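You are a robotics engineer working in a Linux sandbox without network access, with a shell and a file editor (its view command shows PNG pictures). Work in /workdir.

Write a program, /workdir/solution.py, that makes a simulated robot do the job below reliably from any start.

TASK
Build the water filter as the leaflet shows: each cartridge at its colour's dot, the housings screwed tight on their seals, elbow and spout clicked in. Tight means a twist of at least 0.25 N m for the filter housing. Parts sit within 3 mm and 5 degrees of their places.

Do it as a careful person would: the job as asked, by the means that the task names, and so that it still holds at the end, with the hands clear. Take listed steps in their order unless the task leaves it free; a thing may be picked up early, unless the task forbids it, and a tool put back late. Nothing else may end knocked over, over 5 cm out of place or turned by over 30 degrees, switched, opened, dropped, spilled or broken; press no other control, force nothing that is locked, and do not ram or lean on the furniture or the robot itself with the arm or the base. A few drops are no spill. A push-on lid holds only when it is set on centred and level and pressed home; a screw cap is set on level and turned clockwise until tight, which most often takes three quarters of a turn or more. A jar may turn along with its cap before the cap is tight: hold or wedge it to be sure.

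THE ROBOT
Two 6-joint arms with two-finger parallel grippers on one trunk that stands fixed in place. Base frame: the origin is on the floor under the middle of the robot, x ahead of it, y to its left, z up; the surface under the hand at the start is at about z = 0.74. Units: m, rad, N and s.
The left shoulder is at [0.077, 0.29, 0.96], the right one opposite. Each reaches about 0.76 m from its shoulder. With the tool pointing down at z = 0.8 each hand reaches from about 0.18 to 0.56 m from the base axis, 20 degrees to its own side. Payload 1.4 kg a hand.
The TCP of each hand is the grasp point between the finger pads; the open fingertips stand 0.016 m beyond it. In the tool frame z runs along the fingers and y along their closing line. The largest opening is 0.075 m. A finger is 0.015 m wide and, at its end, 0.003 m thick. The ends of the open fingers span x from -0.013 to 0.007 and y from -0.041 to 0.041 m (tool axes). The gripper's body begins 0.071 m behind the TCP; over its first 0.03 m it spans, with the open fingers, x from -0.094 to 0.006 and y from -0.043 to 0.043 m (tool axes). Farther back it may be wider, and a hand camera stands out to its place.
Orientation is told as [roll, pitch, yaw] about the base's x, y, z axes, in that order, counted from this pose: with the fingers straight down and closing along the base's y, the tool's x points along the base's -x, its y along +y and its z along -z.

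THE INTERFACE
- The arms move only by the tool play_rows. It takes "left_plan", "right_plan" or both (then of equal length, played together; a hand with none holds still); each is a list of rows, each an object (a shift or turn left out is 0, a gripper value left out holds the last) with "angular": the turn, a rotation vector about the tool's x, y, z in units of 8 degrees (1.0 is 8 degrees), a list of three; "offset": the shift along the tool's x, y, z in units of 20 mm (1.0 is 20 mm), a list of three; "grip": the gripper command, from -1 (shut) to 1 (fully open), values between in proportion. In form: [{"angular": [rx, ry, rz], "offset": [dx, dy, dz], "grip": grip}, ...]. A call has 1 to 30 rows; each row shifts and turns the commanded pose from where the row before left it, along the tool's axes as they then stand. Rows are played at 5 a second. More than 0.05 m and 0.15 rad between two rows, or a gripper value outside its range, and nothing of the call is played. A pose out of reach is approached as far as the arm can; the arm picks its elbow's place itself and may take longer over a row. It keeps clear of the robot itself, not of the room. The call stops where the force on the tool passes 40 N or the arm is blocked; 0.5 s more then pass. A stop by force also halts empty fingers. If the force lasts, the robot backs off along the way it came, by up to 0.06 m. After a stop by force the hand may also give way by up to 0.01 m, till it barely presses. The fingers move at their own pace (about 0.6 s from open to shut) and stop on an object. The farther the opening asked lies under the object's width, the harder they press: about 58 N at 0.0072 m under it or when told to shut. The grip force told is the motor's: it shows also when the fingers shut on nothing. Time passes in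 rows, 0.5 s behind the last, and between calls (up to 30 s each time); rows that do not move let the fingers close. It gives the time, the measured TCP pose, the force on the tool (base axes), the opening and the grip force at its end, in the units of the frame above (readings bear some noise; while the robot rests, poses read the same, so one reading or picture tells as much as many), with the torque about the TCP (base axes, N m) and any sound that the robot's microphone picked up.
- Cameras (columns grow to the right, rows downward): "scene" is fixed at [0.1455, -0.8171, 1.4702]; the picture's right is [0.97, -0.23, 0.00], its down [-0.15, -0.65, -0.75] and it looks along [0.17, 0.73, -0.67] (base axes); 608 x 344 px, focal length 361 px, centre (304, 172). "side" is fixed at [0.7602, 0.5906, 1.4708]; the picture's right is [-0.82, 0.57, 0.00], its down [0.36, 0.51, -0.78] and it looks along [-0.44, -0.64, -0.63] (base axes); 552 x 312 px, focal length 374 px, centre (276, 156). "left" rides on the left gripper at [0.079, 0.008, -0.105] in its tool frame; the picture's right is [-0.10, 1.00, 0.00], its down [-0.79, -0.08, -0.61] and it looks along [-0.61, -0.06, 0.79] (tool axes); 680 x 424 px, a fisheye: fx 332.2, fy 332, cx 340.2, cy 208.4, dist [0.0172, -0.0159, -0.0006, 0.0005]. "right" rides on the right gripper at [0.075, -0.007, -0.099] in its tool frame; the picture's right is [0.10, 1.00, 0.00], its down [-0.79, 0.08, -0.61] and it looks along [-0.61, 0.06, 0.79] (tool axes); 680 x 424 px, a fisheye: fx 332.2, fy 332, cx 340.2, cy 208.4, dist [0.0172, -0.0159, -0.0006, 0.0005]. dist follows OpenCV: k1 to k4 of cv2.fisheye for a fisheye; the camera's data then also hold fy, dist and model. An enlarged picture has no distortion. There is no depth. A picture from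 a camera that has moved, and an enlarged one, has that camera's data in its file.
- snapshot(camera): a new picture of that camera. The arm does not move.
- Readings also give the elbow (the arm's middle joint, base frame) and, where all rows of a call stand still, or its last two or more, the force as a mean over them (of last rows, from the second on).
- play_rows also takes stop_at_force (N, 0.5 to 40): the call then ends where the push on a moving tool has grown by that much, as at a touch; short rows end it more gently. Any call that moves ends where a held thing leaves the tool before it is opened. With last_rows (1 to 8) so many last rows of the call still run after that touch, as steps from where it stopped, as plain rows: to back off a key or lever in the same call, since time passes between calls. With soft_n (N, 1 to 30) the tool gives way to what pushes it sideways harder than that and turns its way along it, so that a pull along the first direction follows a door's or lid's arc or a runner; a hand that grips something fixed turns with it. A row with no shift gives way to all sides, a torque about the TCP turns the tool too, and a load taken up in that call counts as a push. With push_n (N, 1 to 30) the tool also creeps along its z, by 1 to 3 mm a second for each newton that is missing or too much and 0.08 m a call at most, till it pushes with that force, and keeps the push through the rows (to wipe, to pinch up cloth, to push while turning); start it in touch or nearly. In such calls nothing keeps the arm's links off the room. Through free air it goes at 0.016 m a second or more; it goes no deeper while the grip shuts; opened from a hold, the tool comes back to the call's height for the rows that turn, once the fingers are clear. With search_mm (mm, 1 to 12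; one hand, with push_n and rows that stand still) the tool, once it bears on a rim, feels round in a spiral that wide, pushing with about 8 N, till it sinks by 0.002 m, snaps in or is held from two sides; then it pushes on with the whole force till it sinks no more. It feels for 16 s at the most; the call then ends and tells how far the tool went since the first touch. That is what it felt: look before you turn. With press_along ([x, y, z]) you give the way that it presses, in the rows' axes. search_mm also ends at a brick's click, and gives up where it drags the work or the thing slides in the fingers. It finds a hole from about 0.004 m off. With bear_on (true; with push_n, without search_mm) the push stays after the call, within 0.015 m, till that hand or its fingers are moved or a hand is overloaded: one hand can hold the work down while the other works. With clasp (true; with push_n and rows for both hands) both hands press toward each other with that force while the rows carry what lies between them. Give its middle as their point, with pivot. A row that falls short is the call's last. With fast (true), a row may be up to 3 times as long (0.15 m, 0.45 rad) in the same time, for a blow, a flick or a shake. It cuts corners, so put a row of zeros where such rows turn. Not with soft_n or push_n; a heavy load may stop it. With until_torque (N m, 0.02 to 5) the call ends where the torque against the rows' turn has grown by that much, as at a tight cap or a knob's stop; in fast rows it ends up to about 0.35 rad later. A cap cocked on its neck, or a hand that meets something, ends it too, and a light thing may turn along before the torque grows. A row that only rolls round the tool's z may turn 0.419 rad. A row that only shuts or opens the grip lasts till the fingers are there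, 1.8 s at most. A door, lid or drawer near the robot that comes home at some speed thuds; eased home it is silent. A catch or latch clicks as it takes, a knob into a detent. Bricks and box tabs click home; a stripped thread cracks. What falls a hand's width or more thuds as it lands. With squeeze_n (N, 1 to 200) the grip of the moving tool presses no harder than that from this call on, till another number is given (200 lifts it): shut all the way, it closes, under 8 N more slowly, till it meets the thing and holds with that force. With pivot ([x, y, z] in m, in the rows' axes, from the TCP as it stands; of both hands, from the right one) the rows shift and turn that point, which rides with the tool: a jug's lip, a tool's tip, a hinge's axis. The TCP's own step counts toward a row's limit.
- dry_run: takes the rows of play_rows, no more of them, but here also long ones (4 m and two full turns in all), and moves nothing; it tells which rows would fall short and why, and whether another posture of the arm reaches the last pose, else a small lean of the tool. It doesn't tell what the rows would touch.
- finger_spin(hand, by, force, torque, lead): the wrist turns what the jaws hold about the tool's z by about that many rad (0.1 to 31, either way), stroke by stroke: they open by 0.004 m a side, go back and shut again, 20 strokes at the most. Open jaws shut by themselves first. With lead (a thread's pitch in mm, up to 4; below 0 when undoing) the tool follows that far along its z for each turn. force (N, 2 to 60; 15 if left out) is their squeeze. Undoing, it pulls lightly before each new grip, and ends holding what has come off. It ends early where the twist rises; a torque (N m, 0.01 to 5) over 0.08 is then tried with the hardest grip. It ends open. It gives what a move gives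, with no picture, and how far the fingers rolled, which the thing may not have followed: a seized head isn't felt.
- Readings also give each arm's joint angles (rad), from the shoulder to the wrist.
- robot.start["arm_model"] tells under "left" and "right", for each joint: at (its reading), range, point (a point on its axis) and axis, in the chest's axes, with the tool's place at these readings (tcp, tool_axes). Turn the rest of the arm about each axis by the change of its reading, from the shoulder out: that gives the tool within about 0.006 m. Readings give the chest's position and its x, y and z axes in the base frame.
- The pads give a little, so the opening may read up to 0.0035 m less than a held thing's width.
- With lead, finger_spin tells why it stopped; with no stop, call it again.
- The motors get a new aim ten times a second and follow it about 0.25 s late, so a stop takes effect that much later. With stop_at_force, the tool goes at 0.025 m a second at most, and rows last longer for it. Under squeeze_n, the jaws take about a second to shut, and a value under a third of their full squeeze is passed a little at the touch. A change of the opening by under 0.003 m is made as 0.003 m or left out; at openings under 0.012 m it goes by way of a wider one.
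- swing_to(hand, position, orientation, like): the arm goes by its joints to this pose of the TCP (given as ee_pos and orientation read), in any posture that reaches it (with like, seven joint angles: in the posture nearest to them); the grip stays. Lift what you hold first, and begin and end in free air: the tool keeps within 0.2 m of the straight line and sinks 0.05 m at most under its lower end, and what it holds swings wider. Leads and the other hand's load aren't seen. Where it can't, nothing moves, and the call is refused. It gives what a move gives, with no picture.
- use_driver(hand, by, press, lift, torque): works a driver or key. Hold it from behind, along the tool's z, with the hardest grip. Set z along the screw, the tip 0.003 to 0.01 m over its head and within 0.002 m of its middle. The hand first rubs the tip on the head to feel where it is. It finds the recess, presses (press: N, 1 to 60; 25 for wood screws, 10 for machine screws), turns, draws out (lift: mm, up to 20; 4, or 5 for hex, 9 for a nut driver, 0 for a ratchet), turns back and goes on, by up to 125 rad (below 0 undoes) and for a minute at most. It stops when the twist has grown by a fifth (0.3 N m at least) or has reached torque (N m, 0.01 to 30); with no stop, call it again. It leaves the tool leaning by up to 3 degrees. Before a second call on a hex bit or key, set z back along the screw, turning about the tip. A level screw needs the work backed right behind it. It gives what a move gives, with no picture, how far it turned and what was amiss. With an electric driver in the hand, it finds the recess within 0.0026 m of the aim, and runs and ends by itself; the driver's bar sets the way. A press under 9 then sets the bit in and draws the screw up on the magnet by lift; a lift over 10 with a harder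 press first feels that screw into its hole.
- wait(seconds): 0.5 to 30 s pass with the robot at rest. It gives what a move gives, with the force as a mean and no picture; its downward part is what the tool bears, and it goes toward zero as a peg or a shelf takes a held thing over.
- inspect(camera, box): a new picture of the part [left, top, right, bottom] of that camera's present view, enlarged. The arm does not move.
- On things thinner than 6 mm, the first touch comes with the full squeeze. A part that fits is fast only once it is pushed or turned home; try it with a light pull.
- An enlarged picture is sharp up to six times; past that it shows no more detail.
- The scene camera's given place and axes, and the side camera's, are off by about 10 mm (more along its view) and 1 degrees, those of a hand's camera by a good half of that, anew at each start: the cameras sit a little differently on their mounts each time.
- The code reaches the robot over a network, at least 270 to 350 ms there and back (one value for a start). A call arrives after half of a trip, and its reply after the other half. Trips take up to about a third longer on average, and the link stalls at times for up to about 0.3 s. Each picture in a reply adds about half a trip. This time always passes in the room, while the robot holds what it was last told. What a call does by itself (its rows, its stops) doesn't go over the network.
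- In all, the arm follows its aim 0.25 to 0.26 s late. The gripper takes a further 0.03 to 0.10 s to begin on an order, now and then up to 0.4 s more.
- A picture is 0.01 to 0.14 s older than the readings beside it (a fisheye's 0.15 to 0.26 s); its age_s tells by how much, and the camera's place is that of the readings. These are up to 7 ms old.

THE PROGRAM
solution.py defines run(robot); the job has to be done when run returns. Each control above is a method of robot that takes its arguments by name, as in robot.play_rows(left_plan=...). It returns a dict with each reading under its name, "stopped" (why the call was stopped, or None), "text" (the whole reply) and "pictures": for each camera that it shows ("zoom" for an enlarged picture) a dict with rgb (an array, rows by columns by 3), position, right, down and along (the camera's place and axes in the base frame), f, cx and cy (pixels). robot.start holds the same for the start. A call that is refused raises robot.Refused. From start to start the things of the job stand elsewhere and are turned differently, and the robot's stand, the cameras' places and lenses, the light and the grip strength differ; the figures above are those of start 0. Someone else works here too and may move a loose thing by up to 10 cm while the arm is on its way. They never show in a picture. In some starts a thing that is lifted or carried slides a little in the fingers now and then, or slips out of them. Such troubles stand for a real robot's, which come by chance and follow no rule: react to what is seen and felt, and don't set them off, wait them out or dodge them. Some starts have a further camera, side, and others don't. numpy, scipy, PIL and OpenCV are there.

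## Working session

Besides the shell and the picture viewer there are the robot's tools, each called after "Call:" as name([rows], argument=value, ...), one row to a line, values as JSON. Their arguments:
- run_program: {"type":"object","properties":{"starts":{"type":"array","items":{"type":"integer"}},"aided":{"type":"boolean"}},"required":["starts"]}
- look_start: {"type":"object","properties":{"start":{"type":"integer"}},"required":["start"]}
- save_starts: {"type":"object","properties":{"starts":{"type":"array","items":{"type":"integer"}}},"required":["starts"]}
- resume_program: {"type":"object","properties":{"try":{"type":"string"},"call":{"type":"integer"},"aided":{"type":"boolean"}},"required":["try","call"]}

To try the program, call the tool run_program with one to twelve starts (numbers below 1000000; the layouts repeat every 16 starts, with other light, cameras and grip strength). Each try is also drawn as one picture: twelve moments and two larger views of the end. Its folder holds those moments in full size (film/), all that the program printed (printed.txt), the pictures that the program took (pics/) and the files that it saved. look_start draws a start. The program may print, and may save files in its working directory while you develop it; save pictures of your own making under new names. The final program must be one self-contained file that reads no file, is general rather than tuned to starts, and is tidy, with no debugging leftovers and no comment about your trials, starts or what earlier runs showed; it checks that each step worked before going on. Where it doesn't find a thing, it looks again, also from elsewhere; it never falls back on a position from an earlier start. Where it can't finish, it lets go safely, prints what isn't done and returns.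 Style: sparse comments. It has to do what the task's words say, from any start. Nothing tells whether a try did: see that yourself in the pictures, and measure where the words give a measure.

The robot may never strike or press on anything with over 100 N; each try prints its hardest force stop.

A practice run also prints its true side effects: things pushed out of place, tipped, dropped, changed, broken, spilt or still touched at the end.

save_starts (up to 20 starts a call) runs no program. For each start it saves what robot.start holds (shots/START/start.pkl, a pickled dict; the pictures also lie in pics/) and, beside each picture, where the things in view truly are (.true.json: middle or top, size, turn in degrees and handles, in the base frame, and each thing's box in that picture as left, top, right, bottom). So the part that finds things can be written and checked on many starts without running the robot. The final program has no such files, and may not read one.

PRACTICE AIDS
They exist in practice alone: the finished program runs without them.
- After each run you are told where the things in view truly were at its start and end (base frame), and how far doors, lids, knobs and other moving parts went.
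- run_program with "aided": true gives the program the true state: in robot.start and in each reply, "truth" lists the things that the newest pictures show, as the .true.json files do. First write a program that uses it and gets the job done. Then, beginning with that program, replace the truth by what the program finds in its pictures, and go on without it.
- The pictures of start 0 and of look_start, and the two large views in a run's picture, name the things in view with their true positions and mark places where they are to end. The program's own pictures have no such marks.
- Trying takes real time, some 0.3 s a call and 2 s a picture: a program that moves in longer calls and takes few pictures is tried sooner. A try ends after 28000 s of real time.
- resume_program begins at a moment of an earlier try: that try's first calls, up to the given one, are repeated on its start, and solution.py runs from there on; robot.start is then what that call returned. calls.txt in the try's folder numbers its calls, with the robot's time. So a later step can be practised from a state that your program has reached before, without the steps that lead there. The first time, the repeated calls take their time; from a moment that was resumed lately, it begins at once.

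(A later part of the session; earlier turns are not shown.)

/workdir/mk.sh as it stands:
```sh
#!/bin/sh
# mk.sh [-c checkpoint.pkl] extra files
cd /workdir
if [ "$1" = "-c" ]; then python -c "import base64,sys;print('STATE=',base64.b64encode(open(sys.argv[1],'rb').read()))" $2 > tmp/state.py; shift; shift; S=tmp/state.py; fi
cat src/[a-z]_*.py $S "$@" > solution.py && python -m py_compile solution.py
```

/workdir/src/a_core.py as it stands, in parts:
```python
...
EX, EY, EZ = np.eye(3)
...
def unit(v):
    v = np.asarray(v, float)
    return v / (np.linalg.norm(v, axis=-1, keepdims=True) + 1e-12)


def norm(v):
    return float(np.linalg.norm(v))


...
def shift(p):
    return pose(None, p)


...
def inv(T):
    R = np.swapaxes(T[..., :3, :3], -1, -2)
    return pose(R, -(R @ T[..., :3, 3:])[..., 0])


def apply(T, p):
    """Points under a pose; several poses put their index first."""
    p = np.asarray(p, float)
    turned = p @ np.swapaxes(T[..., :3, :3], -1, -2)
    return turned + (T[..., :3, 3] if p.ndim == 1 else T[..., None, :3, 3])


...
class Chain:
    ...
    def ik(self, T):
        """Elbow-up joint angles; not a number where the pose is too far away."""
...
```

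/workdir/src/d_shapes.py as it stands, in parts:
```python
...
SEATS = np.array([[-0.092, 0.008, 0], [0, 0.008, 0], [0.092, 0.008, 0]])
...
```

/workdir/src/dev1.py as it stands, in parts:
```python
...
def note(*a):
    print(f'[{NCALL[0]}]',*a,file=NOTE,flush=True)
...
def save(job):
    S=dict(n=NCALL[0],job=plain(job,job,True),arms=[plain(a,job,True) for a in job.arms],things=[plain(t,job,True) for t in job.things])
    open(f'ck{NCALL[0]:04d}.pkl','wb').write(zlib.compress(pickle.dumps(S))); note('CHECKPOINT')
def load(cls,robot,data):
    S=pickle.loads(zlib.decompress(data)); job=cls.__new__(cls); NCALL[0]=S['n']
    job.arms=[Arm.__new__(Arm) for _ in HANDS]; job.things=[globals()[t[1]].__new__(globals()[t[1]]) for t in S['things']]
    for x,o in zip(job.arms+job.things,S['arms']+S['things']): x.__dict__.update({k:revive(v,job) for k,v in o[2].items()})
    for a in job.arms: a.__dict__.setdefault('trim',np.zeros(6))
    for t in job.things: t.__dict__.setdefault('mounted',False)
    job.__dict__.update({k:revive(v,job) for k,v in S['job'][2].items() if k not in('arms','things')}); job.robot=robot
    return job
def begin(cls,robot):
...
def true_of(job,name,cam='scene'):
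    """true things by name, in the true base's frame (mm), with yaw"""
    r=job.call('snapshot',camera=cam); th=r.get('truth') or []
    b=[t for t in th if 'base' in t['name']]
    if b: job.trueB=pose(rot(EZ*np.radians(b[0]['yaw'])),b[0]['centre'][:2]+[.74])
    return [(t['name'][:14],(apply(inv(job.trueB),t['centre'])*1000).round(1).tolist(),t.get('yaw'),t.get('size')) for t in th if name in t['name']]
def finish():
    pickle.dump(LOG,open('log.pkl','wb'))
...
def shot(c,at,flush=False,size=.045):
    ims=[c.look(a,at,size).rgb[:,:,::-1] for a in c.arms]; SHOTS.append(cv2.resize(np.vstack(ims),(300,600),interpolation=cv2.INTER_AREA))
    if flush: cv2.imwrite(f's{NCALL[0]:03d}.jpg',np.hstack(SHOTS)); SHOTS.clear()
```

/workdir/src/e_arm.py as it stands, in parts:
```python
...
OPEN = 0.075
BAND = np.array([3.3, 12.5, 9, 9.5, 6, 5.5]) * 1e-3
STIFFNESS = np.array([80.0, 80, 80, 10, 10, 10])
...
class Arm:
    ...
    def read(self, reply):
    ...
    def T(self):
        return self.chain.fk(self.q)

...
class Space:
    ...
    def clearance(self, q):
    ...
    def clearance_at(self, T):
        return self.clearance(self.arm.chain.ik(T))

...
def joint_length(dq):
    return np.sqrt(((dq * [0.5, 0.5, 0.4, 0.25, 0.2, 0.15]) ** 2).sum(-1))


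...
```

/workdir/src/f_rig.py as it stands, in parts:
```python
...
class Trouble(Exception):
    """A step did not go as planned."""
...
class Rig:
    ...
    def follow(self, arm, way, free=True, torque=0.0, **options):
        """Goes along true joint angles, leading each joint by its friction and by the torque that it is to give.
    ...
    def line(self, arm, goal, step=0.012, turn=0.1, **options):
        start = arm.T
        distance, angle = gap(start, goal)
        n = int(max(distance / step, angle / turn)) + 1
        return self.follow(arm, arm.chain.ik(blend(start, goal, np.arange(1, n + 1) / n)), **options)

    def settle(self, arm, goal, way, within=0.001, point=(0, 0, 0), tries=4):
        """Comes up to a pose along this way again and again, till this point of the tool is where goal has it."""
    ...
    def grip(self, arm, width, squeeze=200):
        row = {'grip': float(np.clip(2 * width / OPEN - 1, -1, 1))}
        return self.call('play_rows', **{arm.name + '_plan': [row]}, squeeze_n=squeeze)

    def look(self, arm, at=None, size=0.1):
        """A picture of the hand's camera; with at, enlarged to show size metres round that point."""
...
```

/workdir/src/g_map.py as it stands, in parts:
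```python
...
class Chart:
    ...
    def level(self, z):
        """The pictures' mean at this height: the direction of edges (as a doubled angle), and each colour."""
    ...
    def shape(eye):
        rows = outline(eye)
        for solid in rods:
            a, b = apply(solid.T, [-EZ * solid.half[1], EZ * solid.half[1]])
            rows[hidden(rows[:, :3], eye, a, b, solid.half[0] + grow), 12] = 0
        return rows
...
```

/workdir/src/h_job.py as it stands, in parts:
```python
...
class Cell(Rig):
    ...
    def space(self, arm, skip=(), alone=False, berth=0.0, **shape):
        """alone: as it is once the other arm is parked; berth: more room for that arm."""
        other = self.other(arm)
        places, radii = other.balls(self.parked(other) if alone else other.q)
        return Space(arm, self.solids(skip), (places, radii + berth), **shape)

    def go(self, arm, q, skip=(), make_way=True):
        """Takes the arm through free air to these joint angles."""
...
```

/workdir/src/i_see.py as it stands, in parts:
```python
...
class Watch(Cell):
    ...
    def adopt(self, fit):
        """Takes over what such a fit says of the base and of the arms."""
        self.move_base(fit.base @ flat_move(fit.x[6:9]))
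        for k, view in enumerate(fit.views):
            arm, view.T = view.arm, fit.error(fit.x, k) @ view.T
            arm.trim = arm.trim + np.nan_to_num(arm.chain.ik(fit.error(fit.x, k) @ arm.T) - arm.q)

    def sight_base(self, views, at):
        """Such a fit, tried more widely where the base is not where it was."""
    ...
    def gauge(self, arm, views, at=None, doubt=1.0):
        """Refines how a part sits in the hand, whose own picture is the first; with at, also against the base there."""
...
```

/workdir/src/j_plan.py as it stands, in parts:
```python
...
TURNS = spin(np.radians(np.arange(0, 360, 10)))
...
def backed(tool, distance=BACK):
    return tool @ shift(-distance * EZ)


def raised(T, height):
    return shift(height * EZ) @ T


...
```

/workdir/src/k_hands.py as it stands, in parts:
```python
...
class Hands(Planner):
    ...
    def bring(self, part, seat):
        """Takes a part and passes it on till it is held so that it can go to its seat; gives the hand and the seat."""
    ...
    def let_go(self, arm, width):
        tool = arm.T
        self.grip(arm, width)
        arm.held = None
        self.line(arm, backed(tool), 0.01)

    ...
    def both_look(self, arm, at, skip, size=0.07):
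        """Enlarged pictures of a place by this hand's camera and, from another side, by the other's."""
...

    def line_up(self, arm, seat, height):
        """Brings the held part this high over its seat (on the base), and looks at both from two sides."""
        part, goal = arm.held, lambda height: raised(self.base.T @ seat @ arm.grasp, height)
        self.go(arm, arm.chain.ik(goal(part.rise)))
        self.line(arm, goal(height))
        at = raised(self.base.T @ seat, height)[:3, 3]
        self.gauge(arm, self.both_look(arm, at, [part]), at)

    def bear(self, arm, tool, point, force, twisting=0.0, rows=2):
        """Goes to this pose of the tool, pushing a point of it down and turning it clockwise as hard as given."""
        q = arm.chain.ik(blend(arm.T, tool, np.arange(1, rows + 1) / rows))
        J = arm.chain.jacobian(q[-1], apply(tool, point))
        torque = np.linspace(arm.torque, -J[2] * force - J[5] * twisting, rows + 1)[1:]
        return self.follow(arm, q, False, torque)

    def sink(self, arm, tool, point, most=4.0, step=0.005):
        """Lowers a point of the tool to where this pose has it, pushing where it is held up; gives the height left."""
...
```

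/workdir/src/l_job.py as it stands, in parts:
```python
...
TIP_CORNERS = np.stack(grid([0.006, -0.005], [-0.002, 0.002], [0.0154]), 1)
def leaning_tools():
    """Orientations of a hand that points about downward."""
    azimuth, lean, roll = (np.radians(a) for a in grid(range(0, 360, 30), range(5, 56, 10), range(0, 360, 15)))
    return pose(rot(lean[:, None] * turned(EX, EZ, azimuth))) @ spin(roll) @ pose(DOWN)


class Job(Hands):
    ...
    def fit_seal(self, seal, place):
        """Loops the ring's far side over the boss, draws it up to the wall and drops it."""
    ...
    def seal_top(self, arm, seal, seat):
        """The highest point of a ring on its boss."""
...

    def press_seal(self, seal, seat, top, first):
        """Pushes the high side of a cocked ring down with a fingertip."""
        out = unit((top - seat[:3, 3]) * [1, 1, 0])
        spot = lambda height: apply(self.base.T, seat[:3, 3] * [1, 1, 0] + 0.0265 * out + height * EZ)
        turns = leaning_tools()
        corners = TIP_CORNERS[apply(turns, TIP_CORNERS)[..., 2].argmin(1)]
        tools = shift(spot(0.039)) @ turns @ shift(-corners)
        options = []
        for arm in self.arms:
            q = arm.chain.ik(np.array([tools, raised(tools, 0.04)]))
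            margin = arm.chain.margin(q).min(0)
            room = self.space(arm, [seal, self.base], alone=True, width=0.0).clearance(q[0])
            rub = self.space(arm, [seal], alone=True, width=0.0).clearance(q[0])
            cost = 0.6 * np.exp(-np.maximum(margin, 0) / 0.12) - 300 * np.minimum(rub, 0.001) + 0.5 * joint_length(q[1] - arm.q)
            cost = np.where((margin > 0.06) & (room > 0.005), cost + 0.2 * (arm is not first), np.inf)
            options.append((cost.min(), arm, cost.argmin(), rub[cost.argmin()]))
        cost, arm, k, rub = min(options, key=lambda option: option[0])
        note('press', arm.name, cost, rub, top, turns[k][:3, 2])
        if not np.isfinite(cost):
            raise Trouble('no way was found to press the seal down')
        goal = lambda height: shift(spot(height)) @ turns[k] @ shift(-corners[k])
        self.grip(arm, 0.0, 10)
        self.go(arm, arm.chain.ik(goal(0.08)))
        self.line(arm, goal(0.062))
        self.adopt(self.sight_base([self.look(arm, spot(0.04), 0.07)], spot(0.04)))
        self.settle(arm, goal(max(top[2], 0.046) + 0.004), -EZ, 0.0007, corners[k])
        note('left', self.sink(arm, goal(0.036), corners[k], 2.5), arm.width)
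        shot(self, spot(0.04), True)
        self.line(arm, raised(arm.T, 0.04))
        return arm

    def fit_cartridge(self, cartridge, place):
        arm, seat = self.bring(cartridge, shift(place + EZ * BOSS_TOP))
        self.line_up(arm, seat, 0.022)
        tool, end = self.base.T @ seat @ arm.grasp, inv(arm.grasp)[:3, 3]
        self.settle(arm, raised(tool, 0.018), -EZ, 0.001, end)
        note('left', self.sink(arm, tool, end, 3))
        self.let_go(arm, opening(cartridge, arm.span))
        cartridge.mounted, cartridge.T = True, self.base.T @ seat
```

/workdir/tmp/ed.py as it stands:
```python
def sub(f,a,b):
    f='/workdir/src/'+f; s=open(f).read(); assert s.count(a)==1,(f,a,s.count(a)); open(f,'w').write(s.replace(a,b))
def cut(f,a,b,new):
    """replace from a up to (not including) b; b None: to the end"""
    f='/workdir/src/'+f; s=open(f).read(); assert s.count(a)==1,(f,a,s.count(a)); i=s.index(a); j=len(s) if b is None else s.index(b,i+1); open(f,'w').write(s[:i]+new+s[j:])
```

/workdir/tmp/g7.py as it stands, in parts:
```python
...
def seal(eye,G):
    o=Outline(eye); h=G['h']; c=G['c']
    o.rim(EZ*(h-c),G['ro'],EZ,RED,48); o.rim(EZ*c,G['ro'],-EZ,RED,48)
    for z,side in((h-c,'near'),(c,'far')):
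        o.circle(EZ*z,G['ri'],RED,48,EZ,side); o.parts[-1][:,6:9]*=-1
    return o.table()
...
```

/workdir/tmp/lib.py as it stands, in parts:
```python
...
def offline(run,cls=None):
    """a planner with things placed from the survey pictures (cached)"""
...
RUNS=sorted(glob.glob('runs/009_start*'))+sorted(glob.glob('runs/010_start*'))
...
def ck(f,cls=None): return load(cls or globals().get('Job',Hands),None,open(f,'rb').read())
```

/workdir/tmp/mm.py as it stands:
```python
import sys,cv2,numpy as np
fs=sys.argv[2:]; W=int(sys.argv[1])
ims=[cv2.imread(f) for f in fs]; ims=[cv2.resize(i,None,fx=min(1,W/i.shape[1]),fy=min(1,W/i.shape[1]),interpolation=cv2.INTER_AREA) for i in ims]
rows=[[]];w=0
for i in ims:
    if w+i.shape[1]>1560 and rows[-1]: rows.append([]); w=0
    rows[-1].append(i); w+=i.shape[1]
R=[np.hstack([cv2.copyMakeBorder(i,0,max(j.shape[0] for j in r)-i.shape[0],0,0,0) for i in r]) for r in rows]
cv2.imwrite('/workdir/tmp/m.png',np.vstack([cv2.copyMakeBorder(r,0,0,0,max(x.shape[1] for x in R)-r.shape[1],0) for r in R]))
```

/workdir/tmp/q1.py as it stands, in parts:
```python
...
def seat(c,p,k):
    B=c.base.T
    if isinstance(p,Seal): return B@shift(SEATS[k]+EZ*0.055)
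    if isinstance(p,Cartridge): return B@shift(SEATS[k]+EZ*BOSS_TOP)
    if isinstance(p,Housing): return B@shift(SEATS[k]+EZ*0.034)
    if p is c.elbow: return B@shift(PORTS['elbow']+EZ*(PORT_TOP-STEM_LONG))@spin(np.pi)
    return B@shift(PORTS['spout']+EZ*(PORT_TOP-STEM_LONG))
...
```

```bash
cd /workdir && cat runs/033_start20/note.txt | cut -c1-200; python tmp/mm.py 1560 runs/033_start20/s*.jpg
```

```text
[40] left [ 0.  0. -1.]
[52] 0.056 0.0561 0.9
[56] gauge 0.35 71 [-0.2881  0.0852  0.3126 -0.2341  2.1156 -0.0297] []
[61] base 0.79 287 [ 0.0458  0.371  -1.9918  1.2729 -0.818  -0.4484  1.9515  1.1494 -2.3592 -1.5109  0.8422 -3.656  -6.5533  2.7555  3.3847]
[61] gauge 0.57 401 [0. 0. 0. 0. 0. 0.] [ 0.0509  0.3729 -1.9251  1.2685 -0.8218 -0.4511  1.8589  1.136  -2.3185]
[65] [-0.5039  0.1688 11.2755]
[69] [-0.9415  0.2744  5.2028] 0.0561 [[-23.3, -129.6, 11.0], [67.7, -131.2, 11.0], [158.7, -132.8, 11.0]]
[73] [-1.8777 -0.4435 -2.2157] 0.0561 [[-23.3, -129.6, 11.0], [67.7, -131.2, 11.0], [158.7, -132.8, 11.0]]
[77] [-0.5942 -0.8076 -4.9135] 0.0561 [[-23.3, -129.6, 11.0], [67.7, -131.2, 11.0], [158.7, -132.8, 11.0]]
[82] [[-23.3, -129.6, 11.0], [67.7, -131.2, 11.0], [158.7, -132.8, 11.0]]
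[84] left [ 0.     -0.2588 -0.9659]
[95] 0.055 0.0552 0.5
[99] gauge 0.32 69 [ 0.2828  0.009   0.543  -0.82    7.4164  0.2112] []
[104] base 0.74 390 [-0.1384 -0.5977  2.4825 -0.2788 -0.3764 -0.41   -0.9703  0.8342  1.0494  0.6629  0.2953  1.766  -3.4525 -5.5865 -2.6327]
[104] gauge 0.57 505 [0. 0. 0. 0. 0. 0.] [ 0.0781 -0.4554  2.327  -0.136  -0.5878 -0.4067 -0.9528  0.813   0.9216]
[108] [ 0.2351 -0.3665  9.7785]
[112] [-0.7189  0.2404  6.4218] 0.0549 [[-23.3, -129.6, 11.0], [65.7, -135.2, 11.0], [157.7, -132.8, 11.0]]
[116] [-1.1721 -0.0148  0.3916] 0.0549 [[-23.3, -129.6, 11.0], [65.7, -135.2, 11.0], [157.7, -132.8, 11.0]]
[120] [-1.6846  0.1794 -4.0938] 0.0549 [[-23.3, -129.6, 11.0], [65.7, -135.2, 11.0], [157.7, -132.8, 11.0]]
[125] [[-23.3, -129.6, 11.0], [65.7, -135.2, 11.0], [157.7, -132.8, 11.0]]
[127] right [ 0.     -0.2588 -0.9659]
[139] 0.0565 0.0561 0.4
[143] gauge 0.05 58 [-0.4443 -0.0102 -0.3486  0.0765 -6.9229 -0.0066] []
[149] base 0.79 308 [-0.3724  0.0128 -0.196   0.397  -0.0143  0.4904 -3.6925  0.1154  1.8268 -0.3999 -0.2241 -0.5008  3.8449  4.3266 -1.6723]
[149] gauge 0.59 413 [0. 0. 0. 0. 0. 0.] [-0.3732  0.0121 -0.1902  0.3975 -0.0139  0.4889 -3.6843  0.0944  1.8132]
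[152] [ 0.1661  0.282  12.1114]
[156] [-3.4058 -0.7347  2.5943] 0.0561 [[-23.3, -129.6, 11.0], [65.7, -135.2, 11.0], [155.7, -134.7, 11.0]]
[160] [0.3304 0.9624 1.639 ] 0.0561 [[-23.3, -129.6, 11.0], [65.7, -135.2, 11.0], [155.7, -134.7, 11.0]]
[164] [-0.5466 -0.2275 -4.1177] 0.0561 [[-23.3, -129.6, 11.0], [65.7, -135.2, 11.0], [155.7, -134.7, 11.0]]
[169] [[-23.3, -129.6, 11.0], [65.7, -135.2, 11.0], [155.7, -134.7, 11.0]]
```

View /workdir/tmp/m.png

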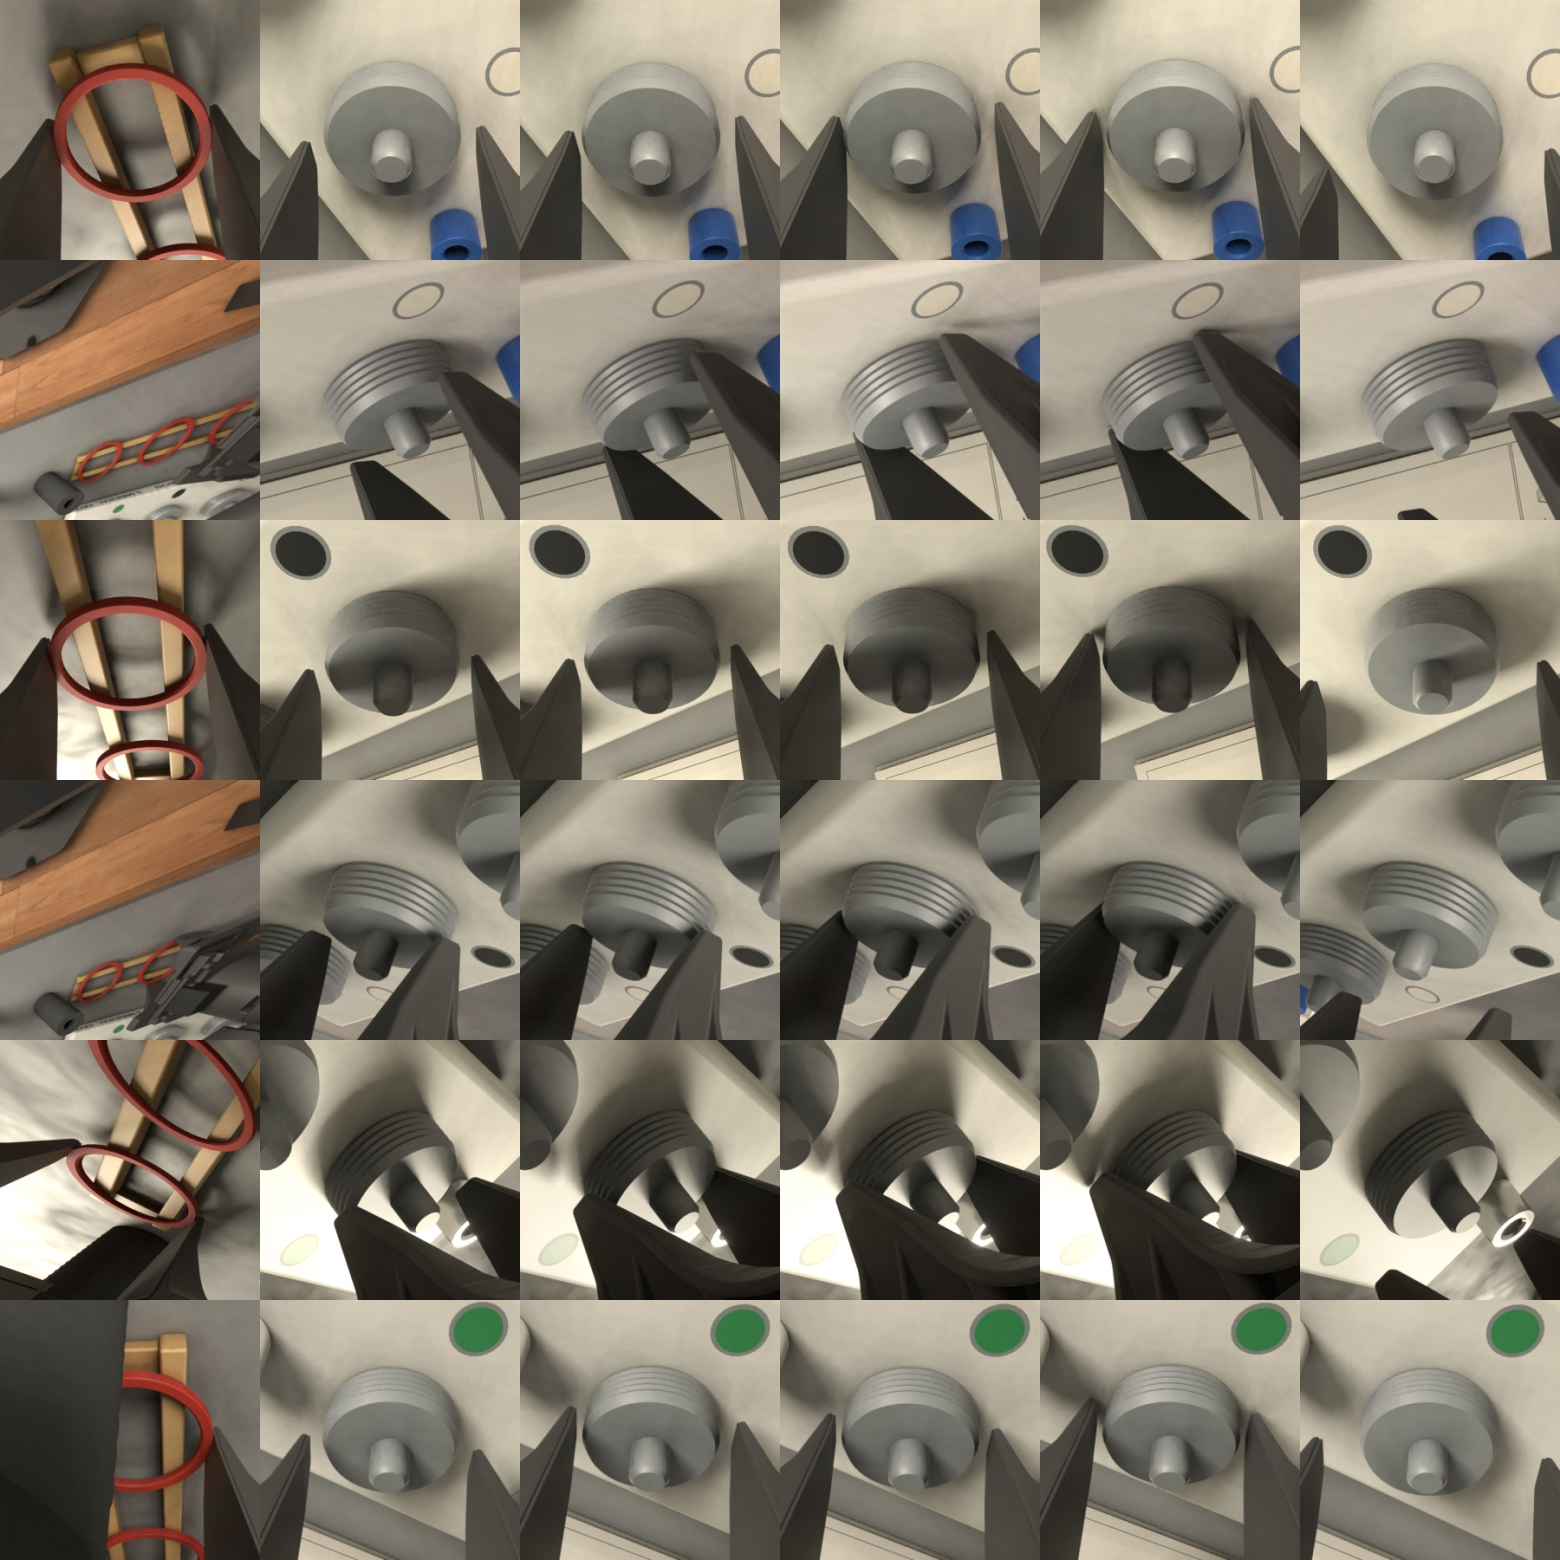

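```bash
cd /workdir && cat > tmp/t.py <<'E'
exec(open('tmp/lib.py').read())
L=pickle.load(open('runs/033_start20/log.pkl','rb'))
last={}
for l in L:
    if 'aim' in l:
        a=l['arm']
        if a in last and (62<=l['n']<=77 or 105<=l['n']<=120 or 150<=l['n']<=164):
            print(l['n'],a,l['k'],'daim',((l['aim']-last[a]['aim'])*1e3).round(1),'dq',((l['reading']-last[a]['reading'])*1e3).round(1),'lag',((l['aim']-l['reading'])*1e3).round(1))
        last[a]=l
print([l for l in L if l['n']==156][0]['r']['text'])
E
python tmp/t.py
```

```text
62 left {'left_plan': 4} daim [  9.1   2.8  18.4 -22.8 -15.9  -1.4] dq [  3.4   1.4  18.7 -26.1  -6.7  -8.9] lag [ 4.1 15.  11.2 -7.2 -2.2 12.1]
63 left {'left_plan': 4} daim [0. 0. 0. 0. 0. 0.] dq [ 1.6  1.7 10.9 -6.9  4.8  8.9] lag [ 2.5 13.3  0.3 -0.2 -6.9  3.2]
64 left {'left_plan': 4} daim [0. 0. 0. 0. 0. 0.] dq [  0.4   2.  -19.2  17.4   2.6   0.2] lag [  2.   11.2  19.5 -17.6  -9.5   3.1]
65 left {'left_plan': 4} daim [0. 0. 0. 0. 0. 0.] dq [-0.2 -0.8 12.2 -9.4 -0.5 -4. ] lag [ 2.2 12.   7.4 -8.2 -9.   7.1]
68 left {'left_plan': 3} daim [  0.    9.2   8.3 -17.5  -0.    0. ] dq [ -0.1  11.1   5.2 -11.9  -0.5   5. ] lag [  2.4  10.1  10.5 -13.8  -8.5   2.1]
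72 left {'left_plan': 3} daim [  0.    9.6   7.7 -17.2  -0.  -12.9] dq [ -0.1   8.6  16.7 -26.2  -5.7  -3. ] lag [ 2.6 11.1  1.5 -4.8 -2.8 -7.8]
76 left {'left_plan': 2} daim [  0.    6.6 -13.7 -11.3  14.4   0. ] dq [ 0.1 10.8 -9.3 -1.3  2.4 -2. ] lag [  2.5   6.8  -2.9 -14.8   9.2  -5.8]
105 left {'left_plan': 4} daim [ -0.1   4.6  14.4 -19.3   1.5   1. ] dq [ -0.    1.8  13.  -22.7   1.8  -3.7] lag [ 1.1 20.5  6.5 -2.6  3.9  5.6]
106 left {'left_plan': 4} daim [0. 0. 0. 0. 0. 0.] dq [-1.8  5.  -5.6 14.5 -1.4 -0.4] lag [  2.8  15.5  12.  -17.1   5.3   6. ]
107 left {'left_plan': 4} daim [0. 0. 0. 0. 0. 0.] dq [-1.6  7.2  3.9 -7.1 -2.7  0.5] lag [  4.5   8.3   8.1 -10.    8.    5.5]
108 left {'left_plan': 4} daim [0. 0. 0. 0. 0. 0.] dq [ 1.3 -1.5  3.5 -9.8  2.4  3.5] lag [ 3.1  9.8  4.7 -0.2  5.6  2. ]
111 left {'left_plan': 2} daim [  0.1   8.3   9.3 -17.6   0.  -12.9] dq [ 0.3  6.6  0.9 -1.1  0.2 -5.6] lag [  2.9  11.6  13.1 -16.6   5.5  -5.3]
115 left {'left_plan': 4} daim [  0.1   8.7   8.6 -17.3   0.    0.1] dq [  1.    9.1   7.8 -15.4   0.3   0.4] lag [  1.9  11.2  13.9 -18.4   5.2  -5.7]
119 left {'left_plan': 3} daim [  0.    6.    5.3 -11.3   0.    0. ] dq [  0.3   6.4   6.4 -10.9  -0.   -0.7] lag [  1.7  10.8  12.7 -18.8   5.3  -4.9]
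150 right {'right_plan': 4} daim [ 11.7   4.2  18.5 -24.7  -2.5   2.7] dq [  3.    3.1  11.2 -21.5  -2.    0.8] lag [  4.8  13.8  14.  -13.7   3.6   4.7]
151 right {'right_plan': 4} daim [0. 0. 0. 0. 0. 0.] dq [ 0.3  2.2  0.6 -5.3 -0.4 -2.6] lag [ 4.6 11.6 13.4 -8.4  4.   7.3]
152 right {'right_plan': 4} daim [0. 0. 0. 0. 0. 0.] dq [2.1 1.  0.1 3.2 0.1 3.9] lag [  2.5  10.6  13.2 -11.6   3.9   3.3]
155 right {'right_plan': 4} daim [  0.1   7.5  10.2 -17.7 -13.5 -11.8] dq [  1.7   5.2  28.4 -24.7  -5.3 -11. ] lag [ 1.  12.9 -5.  -4.7 -4.3  2.5]
159 right {'right_plan': 3} daim [-11.6   7.9  -8.7 -17.3  13.6  12. ] dq [ -5.7   4.1  -2.9 -15.5   4.1   7. ] lag [ -4.9  16.7 -10.7  -6.5   5.2   7.5]
163 right {'right_plan': 3} daim [  0.1   5.5  23.9 -11.4   0.    0.1] dq [ -1.1   5.1  13.7 -15.6  -0.1   0.4] lag [-3.8 17.1 -0.6 -2.3  5.3  7.2]
taken
```

```bash
cd /workdir && python - <<'E'
exec(open('/workdir/tmp/ed.py').read())
cut('l_job.py','    def press_seal','    def fit_cartridge','''    def press_seal(self, seal, seat, top, first):
        """Draws the high side of a cocked ring off the boss with a fingertip, and pushes it down till it is level."""
        radial = (top - seat[:3, 3]) * [1, 1, 0]
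        spot = lambda out, height: apply(self.base.T, seat[:3, 3] * [1, 1, 0] + out * unit(radial) + height * EZ)
        turns = leaning_tools()
        corners = TIP_CORNERS[apply(turns, TIP_CORNERS)[..., 2].argmin(1)]
        tools = shift(spot(0.0265, 0.039)) @ turns @ shift(-corners)
        options = []
        for arm in self.arms:
            q = arm.chain.ik(np.array([tools, raised(tools, 0.04)]))
            margin = arm.chain.margin(q).min(0)
            room = self.space(arm, [seal, self.base], alone=True, width=0.0).clearance(q[0])
            rub = self.space(arm, [seal], alone=True, width=0.0).clearance(q[0])
            cost = 0.6 * np.exp(-np.maximum(margin, 0) / 0.12) - 300 * np.minimum(rub, 0.001) + 0.5 * joint_length(q[1] - arm.q)
            cost = np.where((margin > 0.06) & (room > 0.005), cost + 0.2 * (arm is not first), np.inf)
            options.append((cost.min(), arm, cost.argmin()))
        cost, arm, k = min(options, key=lambda option: option[0])
        note('press', arm.name, cost, norm(radial), top, turns[k][:3, 2])
        if not np.isfinite(cost):
            raise Trouble('no way was found to press the seal down')
        goal = lambda out, height: shift(spot(out, height)) @ turns[k] @ shift(-corners[k])
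        out = min(norm(radial), 0.0265)
        self.grip(arm, 0.0, 10)
        self.go(arm, arm.chain.ik(goal(out, 0.08)))
        self.line(arm, goal(out, 0.066))
        self.adopt(self.sight_base([self.look(arm, spot(out, 0.04), 0.07)], spot(out, 0.04)))
        self.settle(arm, goal(out, max(top[2], 0.046) + 0.005), -EZ, 0.0008, corners[k])
        stroke = [(out, top[2]), (out, top[2] - 0.003), (0.0265, min(top[2] - 0.006, 0.046)), (0.0265, 0.04)]
        self.follow(arm, arm.chain.ik(np.array([goal(out, max(height, 0.0375)) for out, height in stroke])), False)
        note('pressed', (apply(arm.T, corners[k]) - spot(0.0265, 0.04)) * 1e3, apply(self.base.T, radial) - self.base.T[:3, 3])
        shot(self, spot(0.0265, 0.04), True)
        self.line(arm, raised(arm.T, 0.04))
        return arm

''')
E
cat > exp7.py <<'E'
def run(robot):
    c=begin(Job,robot)
    try:
        arm=c.left; seal=c.seals[1]; seat=shift(SEATS[1]+EZ*.03)
        for _ in range(5):
            top = c.seal_top(arm, seal, seat)
            if top[2] < seat[2, 3] + seal.HIGH + 0.002: break
            arm = c.press_seal(seal, seat, top, arm)
        note([x[1] for x in true_of(c,'seal')])
        c.fit_seal(c.seals[2],SEATS[2]); note([x[1] for x in true_of(c,'seal')])
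        save(c)
        for k in range(3):
            c.fit_cartridge(next(p for p in c.cartridges if p.shade==c.dots[k]),SEATS[k]); note([x[1] for x in true_of(c,'cartr')])
        save(c)
    except Exception: note(traceback.format_exc()); print('EXC'); save(c)
    finish()
E
sh mk.sh -c runs/030_start20/ck0238.pkl src/dev1.py exp7.py
```

```text
(no output)
```

Call:
resume_program(try="runs/030_start20", call=238, aided=true)

```text
start 20: the program ran to its end; ended at 664 s after 149 calls; force stops 0; side effects: none; picture: runs/034_start20/film.png
truly, at the start (base frame, m): water filter base middle [0.491, 0.054, 0.77], turned -89.0 degrees; red seal middle [0.36, 0.074, 0.751], turned -90.0 degrees; white filter cartridge middle [0.456, -0.34, 0.789], turned 118.0 degrees; red seal middle [0.36, -0.016, 0.751], turned -90.0 degrees; black filter cartridge middle [0.372, -0.185, 0.789], turned -150.0 degrees; red seal middle [0.36, -0.106, 0.751], turned -90.0 degrees; green filter cartridge middle [0.357, -0.326, 0.789], turned 12.0 degrees; filter housing middle [0.356, 0.335, 0.769], turned 27.0 degrees; filter housing middle [0.505, 0.492, 0.769], turned 94.0 degrees; filter housing middle [0.508, 0.314, 0.769], turned 20.0 degrees; swan-neck spout middle [0.558, -0.195, 0.747], turned -94.0 degrees; blue inlet elbow middle [0.569, -0.308, 0.748], turned -119.0 degrees; wooden rest middle [0.36, -0.016, 0.744], turned -90.0 degrees; leaflet middle [0.718, 0.142, 0.873], turned -91.0 degrees
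truly, at the end (base frame, m): water filter base middle [0.491, 0.054, 0.77], turned -89.0 degrees; red seal middle [0.497, 0.147, 0.772], turned -50.0 degrees; white filter cartridge middle [0.498, 0.147, 0.835], turned 100.0 degrees; red seal middle [0.5, 0.054, 0.772], turned -159.0 degrees; black filter cartridge middle [0.5, 0.055, 0.835], turned -139.0 degrees; red seal middle [0.502, -0.037, 0.772], turned -114.0 degrees; green filter cartridge middle [0.502, -0.038, 0.835], turned 73.0 degrees; filter housing middle [0.356, 0.335, 0.769], turned 27.0 degrees; filter housing middle [0.505, 0.492, 0.769], turned 94.0 degrees; filter housing middle [0.508, 0.314, 0.769], turned 20.0 degrees; swan-neck spout middle [0.558, -0.195, 0.747], turned -94.0 degrees; blue inlet elbow middle [0.569, -0.308, 0.748], turned -119.0 degrees; wooden rest middle [0.355, -0.017, 0.744], turned -88.0 degrees; leaflet middle [0.718, 0.142, 0.873], turned -91.0 degrees
```

```bash
cd /workdir && grep -v '\] base\|\] sink' runs/034_start20/note.txt | cut -c1-170
```

```text
[241] on base seal [0.6, 0.11, 0.11, 0.6, 0.6, 0.1] 121 [   0.0064   10.0272   39.408  -294.6552   89.2956   11.2436]
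[241] press left -0.24728619958146458 0.022082475582153174 [-0.0059 -0.0133  0.0512] [-0.0755 -0.0436 -0.9962]
[250] pressed [-1.8643  0.3475 -3.7679] [-0.0214  0.0056  0.    ]
[256] on base seal [0.61, 0.5, 0.47, 0.56, 0.35, 0.4] 87 [  0.0296   8.9814  29.2806   9.0186 -13.2982   0.0684]
[257] [[-92.9, 7.6, 32.0], [0.2, 9.0, 32.0], [158.7, -133.8, 11.0]]
[261] pick seal right 0.69 [-1.9174  0.6483  0.    ]
[266] seize [-0.5753 -0.461  -0.2859  0.7637 -5.8212 -2.7456] 0.0045 0.004
[268] gauge 0.6 57 [ -0.7486  -0.2267  -1.6106   4.889  -29.6171  -1.5439] []
[273] gauge 0.74 452 [-0.4096  0.0642  0.1864 -1.5975  0.7062 -0.38  ] [-1.4764 -0.4803  2.7263 -0.1148  0.7899  1.229   2.2337  1.516  -0.2514]
[278] lasso [24.8121  0.5343 54.1832]
[279] lasso [25.7028  0.495  53.6805]
[285] on base seal [0.25, 0.62, 0.59, 0.16, 0.09, 0.6] 112 [ 91.5393   7.2525  38.9796 288.0559  62.7561   6.6589]
[285] press right -0.24017668350034937 0.023549954392736435 [0.0873 0.0311 0.0505] [ 0.2241  0.1294 -0.9659]
[292] pressed [-1.6732  0.9837 -1.8314] [0.023  0.0052 0.    ]
[298] on base seal [0.71, 0.36, 0.37, 0.49, 0.51, 0.33] 87 [91.0382  8.4031 29.0023 13.5195 36.2866 -0.0698]
[299] [[-92.9, 6.6, 32.0], [0.2, 9.0, 32.0], [91.2, 9.4, 32.0]]
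[299] CHECKPOINT
[302] pick white cartridge right 0.75 [-0.6961  0.6439  0.    ]
[305] seize [-0.5977 -0.2504 -0.804  -6.4636 -3.1326  2.1238] 0.036 0.0378
[307] gauge 0.74 42 [-1.0177 -0.0516 -0.7473  0.6494 -0.1627 -0.7542] []
[313] gauge 0.81 441 [-0.2186  0.3154 -0.6652 -0.2208 -4.0292  0.0971] [ 0.079   0.1645  0.598  -0.6558  0.595  -0.0648 -1.7468 -2.5673  2.2491]
[324] left 0.0010360903866593052
[327] [[-92.9, 8.6, 95.0], [236.9, -123.2, 49.0], [377.6, -140.6, 49.0]]
[331] pick black cartridge left 0.88 [1.0423 0.9216 0.    ]
[337] seize [-0.256   0.7161 -0.3935 -0.6168  3.3863  3.1202] 0.0372 0.0378
[339] gauge 0.93 43 [-0.5412  0.131  -0.2857  1.153  -4.7858 -1.4145] []
[344] gauge 0.79 273 [-1.091  -0.326  -0.0775  0.1328  5.9049  0.0114] [-0.1631 -0.5221 -1.4311 -0.7389 -1.1056 -0.617  -1.5434  0.3057 -1.3205]
[355] left 0.00016368485746587336
[358] [[-92.9, 8.6, 95.0], [-0.8, 9.0, 95.0], [377.6, -140.6, 49.0]]
[362] pick green cartridge left 0.76 [3.5468 1.7449 0.    ]
[369] seize [-0.4744 -0.0699 -0.3244  4.0864 -0.4589 -0.4765] 0.0369 0.0378
[371] gauge 0.88 42 [-1.0659  0.1569 -0.5626 -1.1129 -5.2231  1.8591] []
[376] gauge 0.75 265 [-2.6526 -1.4036  0.2     3.4399 10.285  -5.3397] [ 0.8797 -0.2621  3.0491 -1.0924 -1.146  -1.7142  0.8529  2.9253 -1.7341]
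[384] left 0.0010022955430479819
[387] [[-92.9, 8.6, 95.0], [-0.8, 9.0, 95.0], [92.2, 9.4, 95.0]]
[387] CHECKPOINT
```

```bash
cd /workdir
python - <<'E'
exec(open('/workdir/tmp/ed.py').read())
cut('k_hands.py','    def line_up','    def bear','''    def line_up(self, arm, seat, *heights):
        """Brings the held part down over its seat (on the base), and looks at both from two sides at each height."""
        part, goal = arm.held, lambda height: raised(self.base.T @ seat @ arm.grasp, height)
        self.go(arm, arm.chain.ik(goal(part.rise)))
        for height in heights:
            if height < part.rise:
                self.line(arm, goal(height))
            at = raised(self.base.T @ seat, min(height, 0.06))[:3, 3]
            self.gauge(arm, self.both_look(arm, at, [part], 0.07 + 0.3 * height), at)
            if height != heights[-1]:
                self.line(arm, goal(height))

''')
s=open('/workdir/src/j_plan.py').read()
s+='''
    def best_stroke(self, part):
        """The hand, hold and turns (falling) of the longest stroke that screws an upright part clockwise."""
        options, at = [], shift(part.T[:3, 3])
        tools = (at @ TURNS)[:, None] @ part.holds.poses
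        for arm in self.arms:
            q = arm.chain.ik(tools).reshape(-1, 6)
            fine = np.flatnonzero(arm.chain.margin(q) > 0.08)
            fine = fine[self.space(arm, alone=True, width=OPEN).clearance(q[fine]) > 0.004]
            free = np.isin(np.arange(len(q)), fine).reshape(tools.shape[:2])
            q = q.reshape(*free.shape, 6)
            drag = np.abs(np.roll(q, 1, 0) - q) @ (BAND * STIFFNESS) / np.radians(10)
            free &= np.roll(free, 1, 0) & (drag < 1.0)
            steps, run = np.zeros(free.shape), free.copy()
            for k in range(1, 19):
                steps += run * (1 - 0.6 * np.nan_to_num(np.roll(drag, k - 1, 0)))
                run &= np.roll(free, k, 0)
            worth = steps * (1 - 0.5 * part.holds.cost)
            for first, k in zip(*np.unravel_index(np.argsort(-worth, None)[:40], worth.shape)):
                if worth[first, k] > 0 and self.space(arm, alone=True, width=OPEN).clearance_at(backed(tools[first, k]))[0] > 0.004:
                    count = np.r_[free[(first - np.arange(18)) % len(TURNS), k], False].argmin()
                    options.append((worth[first, k], arm, part.holds.poses[k], np.radians(10) * (first - np.arange(count + 1))))
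                    note('stroke', arm.name, worth[first, k], part.holds.poses[k][:3, 2:].T, count, drag[(first - np.arange(count)) % 36, k])
                    break
        if not options:
            raise Trouble(f'no way was found to turn the {part.name}')
        return max(options, key=lambda option: option[0])[1:]
'''
open('/workdir/src/j_plan.py','w').write(s)
E
cat > tmp/t.py <<'E'
exec(open('tmp/lib.py').read())
c=ck('runs/034_start20/ck0387.pkl')
for k in range(3):
    h=c.housings[k]; h.T=c.base.T@shift(SEATS[k]+EZ*.038)
for k in range(3):
    c.cartridges[k].T=None
for k in range(3):
    t=time.time(); arm,g,tu=c.best_stroke(c.housings[k]); print(arm.name,np.degrees(tu[[0,-1]]),time.time()-t)
for run in RUNS:
    c=offline(run); print(run,c.base.T[:2,3])
    for t in c.things[2:-1]: t.T=None
    for k in range(3):
        h=c.housings[k]; h.T=c.base.T@shift(SEATS[k]+EZ*.038)
    N=note; note=lambda *a:0
    for k in range(3):
        try: arm,g,tu=c.best_stroke(c.housings[k]); print('   ',arm.name,np.degrees(tu[0]-tu[-1]).round(),np.degrees(np.arctan2(g[1,2],-g[2,2])).round(),g[2,3].round(3),end='')
        except Trouble as e: print(e,end='')
    print()
E
python tmp/t.py
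```

```text
stroke left 17.1376324392995 [[ 0.     -0.1736 -0.9848]
 [ 0.      0.001   0.0948]] 18 [0.0826 0.0835 0.0834 0.0823 0.08   0.0767 0.0727 0.0722 0.0763 0.0796 0.0819 0.0832 0.0833 0.0824 0.0807 0.0784 0.0774 0.0806]
stroke right 2.436837287043501 [[ 0.     -0.6428 -0.766 ]
 [ 0.      0.0053  0.0997]] 4 [0.9764 0.4745 0.1794 0.5855]
left [140. -40.] 0.37774157524108887
stroke left 11.591179860009253 [[ 0.     -0.342  -0.9397]
 [ 0.      0.0009  0.0947]] 16 [0.6863 0.5824 0.4856 0.393  0.3032 0.2152 0.1281 0.1263 0.2134 0.3015 0.3915 0.4844 0.5814 0.6856 0.8051 0.9651]
stroke right 4.858944119329819 [[ 0.     -0.5    -0.866 ]
 [ 0.      0.0009  0.0945]] 7 [0.6784 0.4325 0.2193 0.2008 0.4121 0.6532 0.9721]
left [130. -30.] 0.36462831497192383
stroke left 5.491354583885309 [[ 0.     -0.5    -0.866 ]
 [ 0.      0.0009  0.0945]] 8 [0.8261 0.5725 0.3626 0.1708 0.2347 0.4308 0.6519 0.9318]
stroke right 10.288782611714096 [[ 0.     -0.342  -0.9397]
 [ 0.      0.0009  0.0947]] 14 [0.7827 0.6387 0.5186 0.4106 0.3097 0.2129 0.1182 0.1429 0.2378 0.3351 0.4371 0.5469 0.6707 0.8235]
right [190.  50.] 0.32776403427124023
runs/009_start16 [0.5512 0.0711]
    left 100.0 -20.0 0.095    left 80.0 -30.0 0.095    right 80.0 -80.0 0.094
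runs/009_start17 [0.4605 0.0155]
    right 130.0 -20.0 0.095    left 180.0 -10.0 0.095    left 180.0 -10.0 0.095
runs/009_start18 [ 0.4919 -0.0188]
    left 160.0 -10.0 0.095    right 120.0 -20.0 0.095    right 180.0 -10.0 0.095
runs/009_start19 [0.4704 0.0061]
    right 180.0 -10.0 0.095    left 150.0 -10.0 0.095    left 150.0 -10.0 0.095
runs/009_start20 [0.4813 0.0526]
    left 180.0 -10.0 0.095    left 140.0 -10.0 0.095    right 150.0 -20.0 0.095
runs/009_start21 [ 0.573  -0.0422]
    left 60.0 -80.0 0.094    right 60.0 -40.0 0.094    right 110.0 -20.0 0.095
runs/009_start22 [0.5071 0.0666]
    left 180.0 -10.0 0.095    left 140.0 -20.0 0.095    right 80.0 -30.0 0.095
runs/009_start23 [ 0.4248 -0.0388]
    left 180.0 -10.0 0.095    right 180.0 -10.0 0.095    right 180.0 -10.0 0.095
runs/010_start24 [0.5323 0.0529]
    left 180.0 -10.0 0.095    left 90.0 -30.0 0.095    right 70.0 -40.0 0.094
runs/010_start25 [0.4485 0.1723]
    left 180.0 -10.0 0.095    left 180.0 -10.0 0.095    left 180.0 -10.0 0.095
runs/010_start26 [0.5939 0.0268]
    right 60.0 -90.0 0.094    left 60.0 -40.0 0.094    left 90.0 -30.0 0.075
runs/010_start27 [0.5508 0.1029]
    right 80.0 -80.0 0.074    left 110.0 -20.0 0.095    left 180.0 -10.0 0.095
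runs/010_start28 [ 0.555  -0.0888]
    right 80.0 -30.0 0.095    right 90.0 -20.0 0.095    right 100.0 -20.0 0.095
runs/010_start29 [ 0.4756 -0.0145]
    left 140.0 -20.0 0.095    right 140.0 -20.0 0.095    right 180.0 -10.0 0.095
runs/010_start30 [ 0.4684 -0.0188]
    right 180.0 -10.0 0.095    right 180.0 -10.0 0.095    left 180.0 -10.0 0.095
runs/010_start31 [ 0.3926 -0.0874]
    left 180.0 -10.0 0.095    right 180.0 -10.0 0.095    right 180.0 -10.0 0.095
```

```bash
cd /workdir && cat > exp7.py <<'E'
def run(robot):
    c=begin(Job,robot)
    try:
        h=c.housings[0]; place=SEATS[0]
        arm,seat=c.bring(h,shift(place+EZ*.036)); note(arm.name,arm.grasp)
        c.line_up(arm,seat,.12,.02); save(c)
        tool,end=c.base.T@seat@arm.grasp,inv(arm.grasp)[:3,3]; at=(c.base.T@seat)[:3,3]
        c.settle(arm,raised(tool,.015),-EZ,.001,end); shot(c,at)
        note('left',c.sink(arm,tool,end,5)); note([x[1] for x in true_of(c,'housing')]); shot(c,at)
        c.let_go(arm,OPEN); h.mounted,h.T=True,c.base.T@seat; note([x[1] for x in true_of(c,'housing')]); shot(c,at,True)
        save(c)
    except Exception: note(traceback.format_exc()); print('EXC'); save(c)
    finish()
E
sh mk.sh -c runs/034_start20/ck0387.pkl src/dev1.py exp7.py
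```

```text
(no output)
```

Call:
resume_program(try="runs/034_start20", call=387, aided=true)

```text
start 20: the program ran to its end; ended at 690 s after 13 calls; force stops 0; side effects: filter bell0 is still touched; picture: runs/035_start20/film.png
truly, at the start (base frame, m): water filter base middle [0.491, 0.054, 0.77], turned -89.0 degrees; red seal middle [0.36, 0.074, 0.751], turned -90.0 degrees; white filter cartridge middle [0.456, -0.34, 0.789], turned 118.0 degrees; red seal middle [0.36, -0.016, 0.751], turned -90.0 degrees; black filter cartridge middle [0.372, -0.185, 0.789], turned -150.0 degrees; red seal middle [0.36, -0.106, 0.751], turned -90.0 degrees; green filter cartridge middle [0.357, -0.326, 0.789], turned 12.0 degrees; filter housing middle [0.356, 0.335, 0.769], turned 27.0 degrees; filter housing middle [0.505, 0.492, 0.769], turned 94.0 degrees; filter housing middle [0.508, 0.314, 0.769], turned 20.0 degrees; swan-neck spout middle [0.558, -0.195, 0.747], turned -94.0 degrees; blue inlet elbow middle [0.569, -0.308, 0.748], turned -119.0 degrees; wooden rest middle [0.36, -0.016, 0.744], turned -90.0 degrees; leaflet middle [0.718, 0.142, 0.873], turned -91.0 degrees
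truly, at the end (base frame, m): water filter base middle [0.491, 0.054, 0.77], turned -89.0 degrees; red seal middle [0.497, 0.147, 0.772], turned -50.0 degrees; white filter cartridge middle [0.498, 0.147, 0.835], turned 100.0 degrees; red seal middle [0.5, 0.054, 0.772], turned -159.0 degrees; black filter cartridge middle [0.5, 0.055, 0.835], turned -139.0 degrees; red seal middle [0.502, -0.037, 0.772], turned -114.0 degrees; green filter cartridge middle [0.502, -0.038, 0.835], turned 73.0 degrees; filter housing middle [0.498, 0.147, 0.95], turned -149.0 degrees; filter housing middle [0.505, 0.492, 0.769], turned 94.0 degrees; filter housing middle [0.508, 0.314, 0.769], turned 20.0 degrees; swan-neck spout middle [0.558, -0.195, 0.747], turned -94.0 degrees; blue inlet elbow middle [0.569, -0.308, 0.748], turned -119.0 degrees; wooden rest middle [0.355, -0.017, 0.744], turned -88.0 degrees; leaflet middle [0.718, 0.142, 0.873], turned -91.0 degrees
EXC
```

```bash
cd /workdir && cat runs/035_start20/note.txt | cut -c1-170;  python tmp/mm.py 780 runs/035_start20/[fs][0-9]*.jpg
```

```text
[390] pick housing left 0.63 [-1.2624  0.2033  0.    ]
[396] seize [-0.0367  0.3202 -1.3623  5.0727  2.7762 -2.128 ] 0.0558 0.056
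[398] gauge 0.74 101 [ 1.269   0.0542 -0.9575  1.6619  2.9073 -4.6367] []
[398] left [[ 0.0046  1.      0.0017 -0.0001]
 [ 0.3419 -0.     -0.9397  0.0003]
 [-0.9397  0.0049 -0.3419  0.0954]
 [ 0.      0.      0.      1.    ]]
[400] base 0.0 0 [0. 0. 0. 0. 0. 0. 0. 0. 0.]
[400] Traceback (most recent call last):
  File "solution.py", line 2322, in run
    c.line_up(arm,seat,.12,.02); save(c)
    ~~~~~~~~~^^^^^^^^^^^^^^^^^^
  File "solution.py", line 2110, in line_up
    self.gauge(arm, self.both_look(arm, at, [part], 0.07 + 0.3 * height), at)
    ~~~~~~~~~~^^^^^^^^^^^^^^^^^^^^^^^^^^^^^^^^^^^^^^^^^^^^^^^^^^^^^^^^^^^^^^^
  File "solution.py", line 1833, in gauge
    known = self.sight_base(views, at)
  File "solution.py", line 1817, in sight_base
    raise Lost(self.base)
<run_path>.Lost: <<run_path>.Base object at 0x7f458c58dfd0>

[400] CHECKPOINT
```

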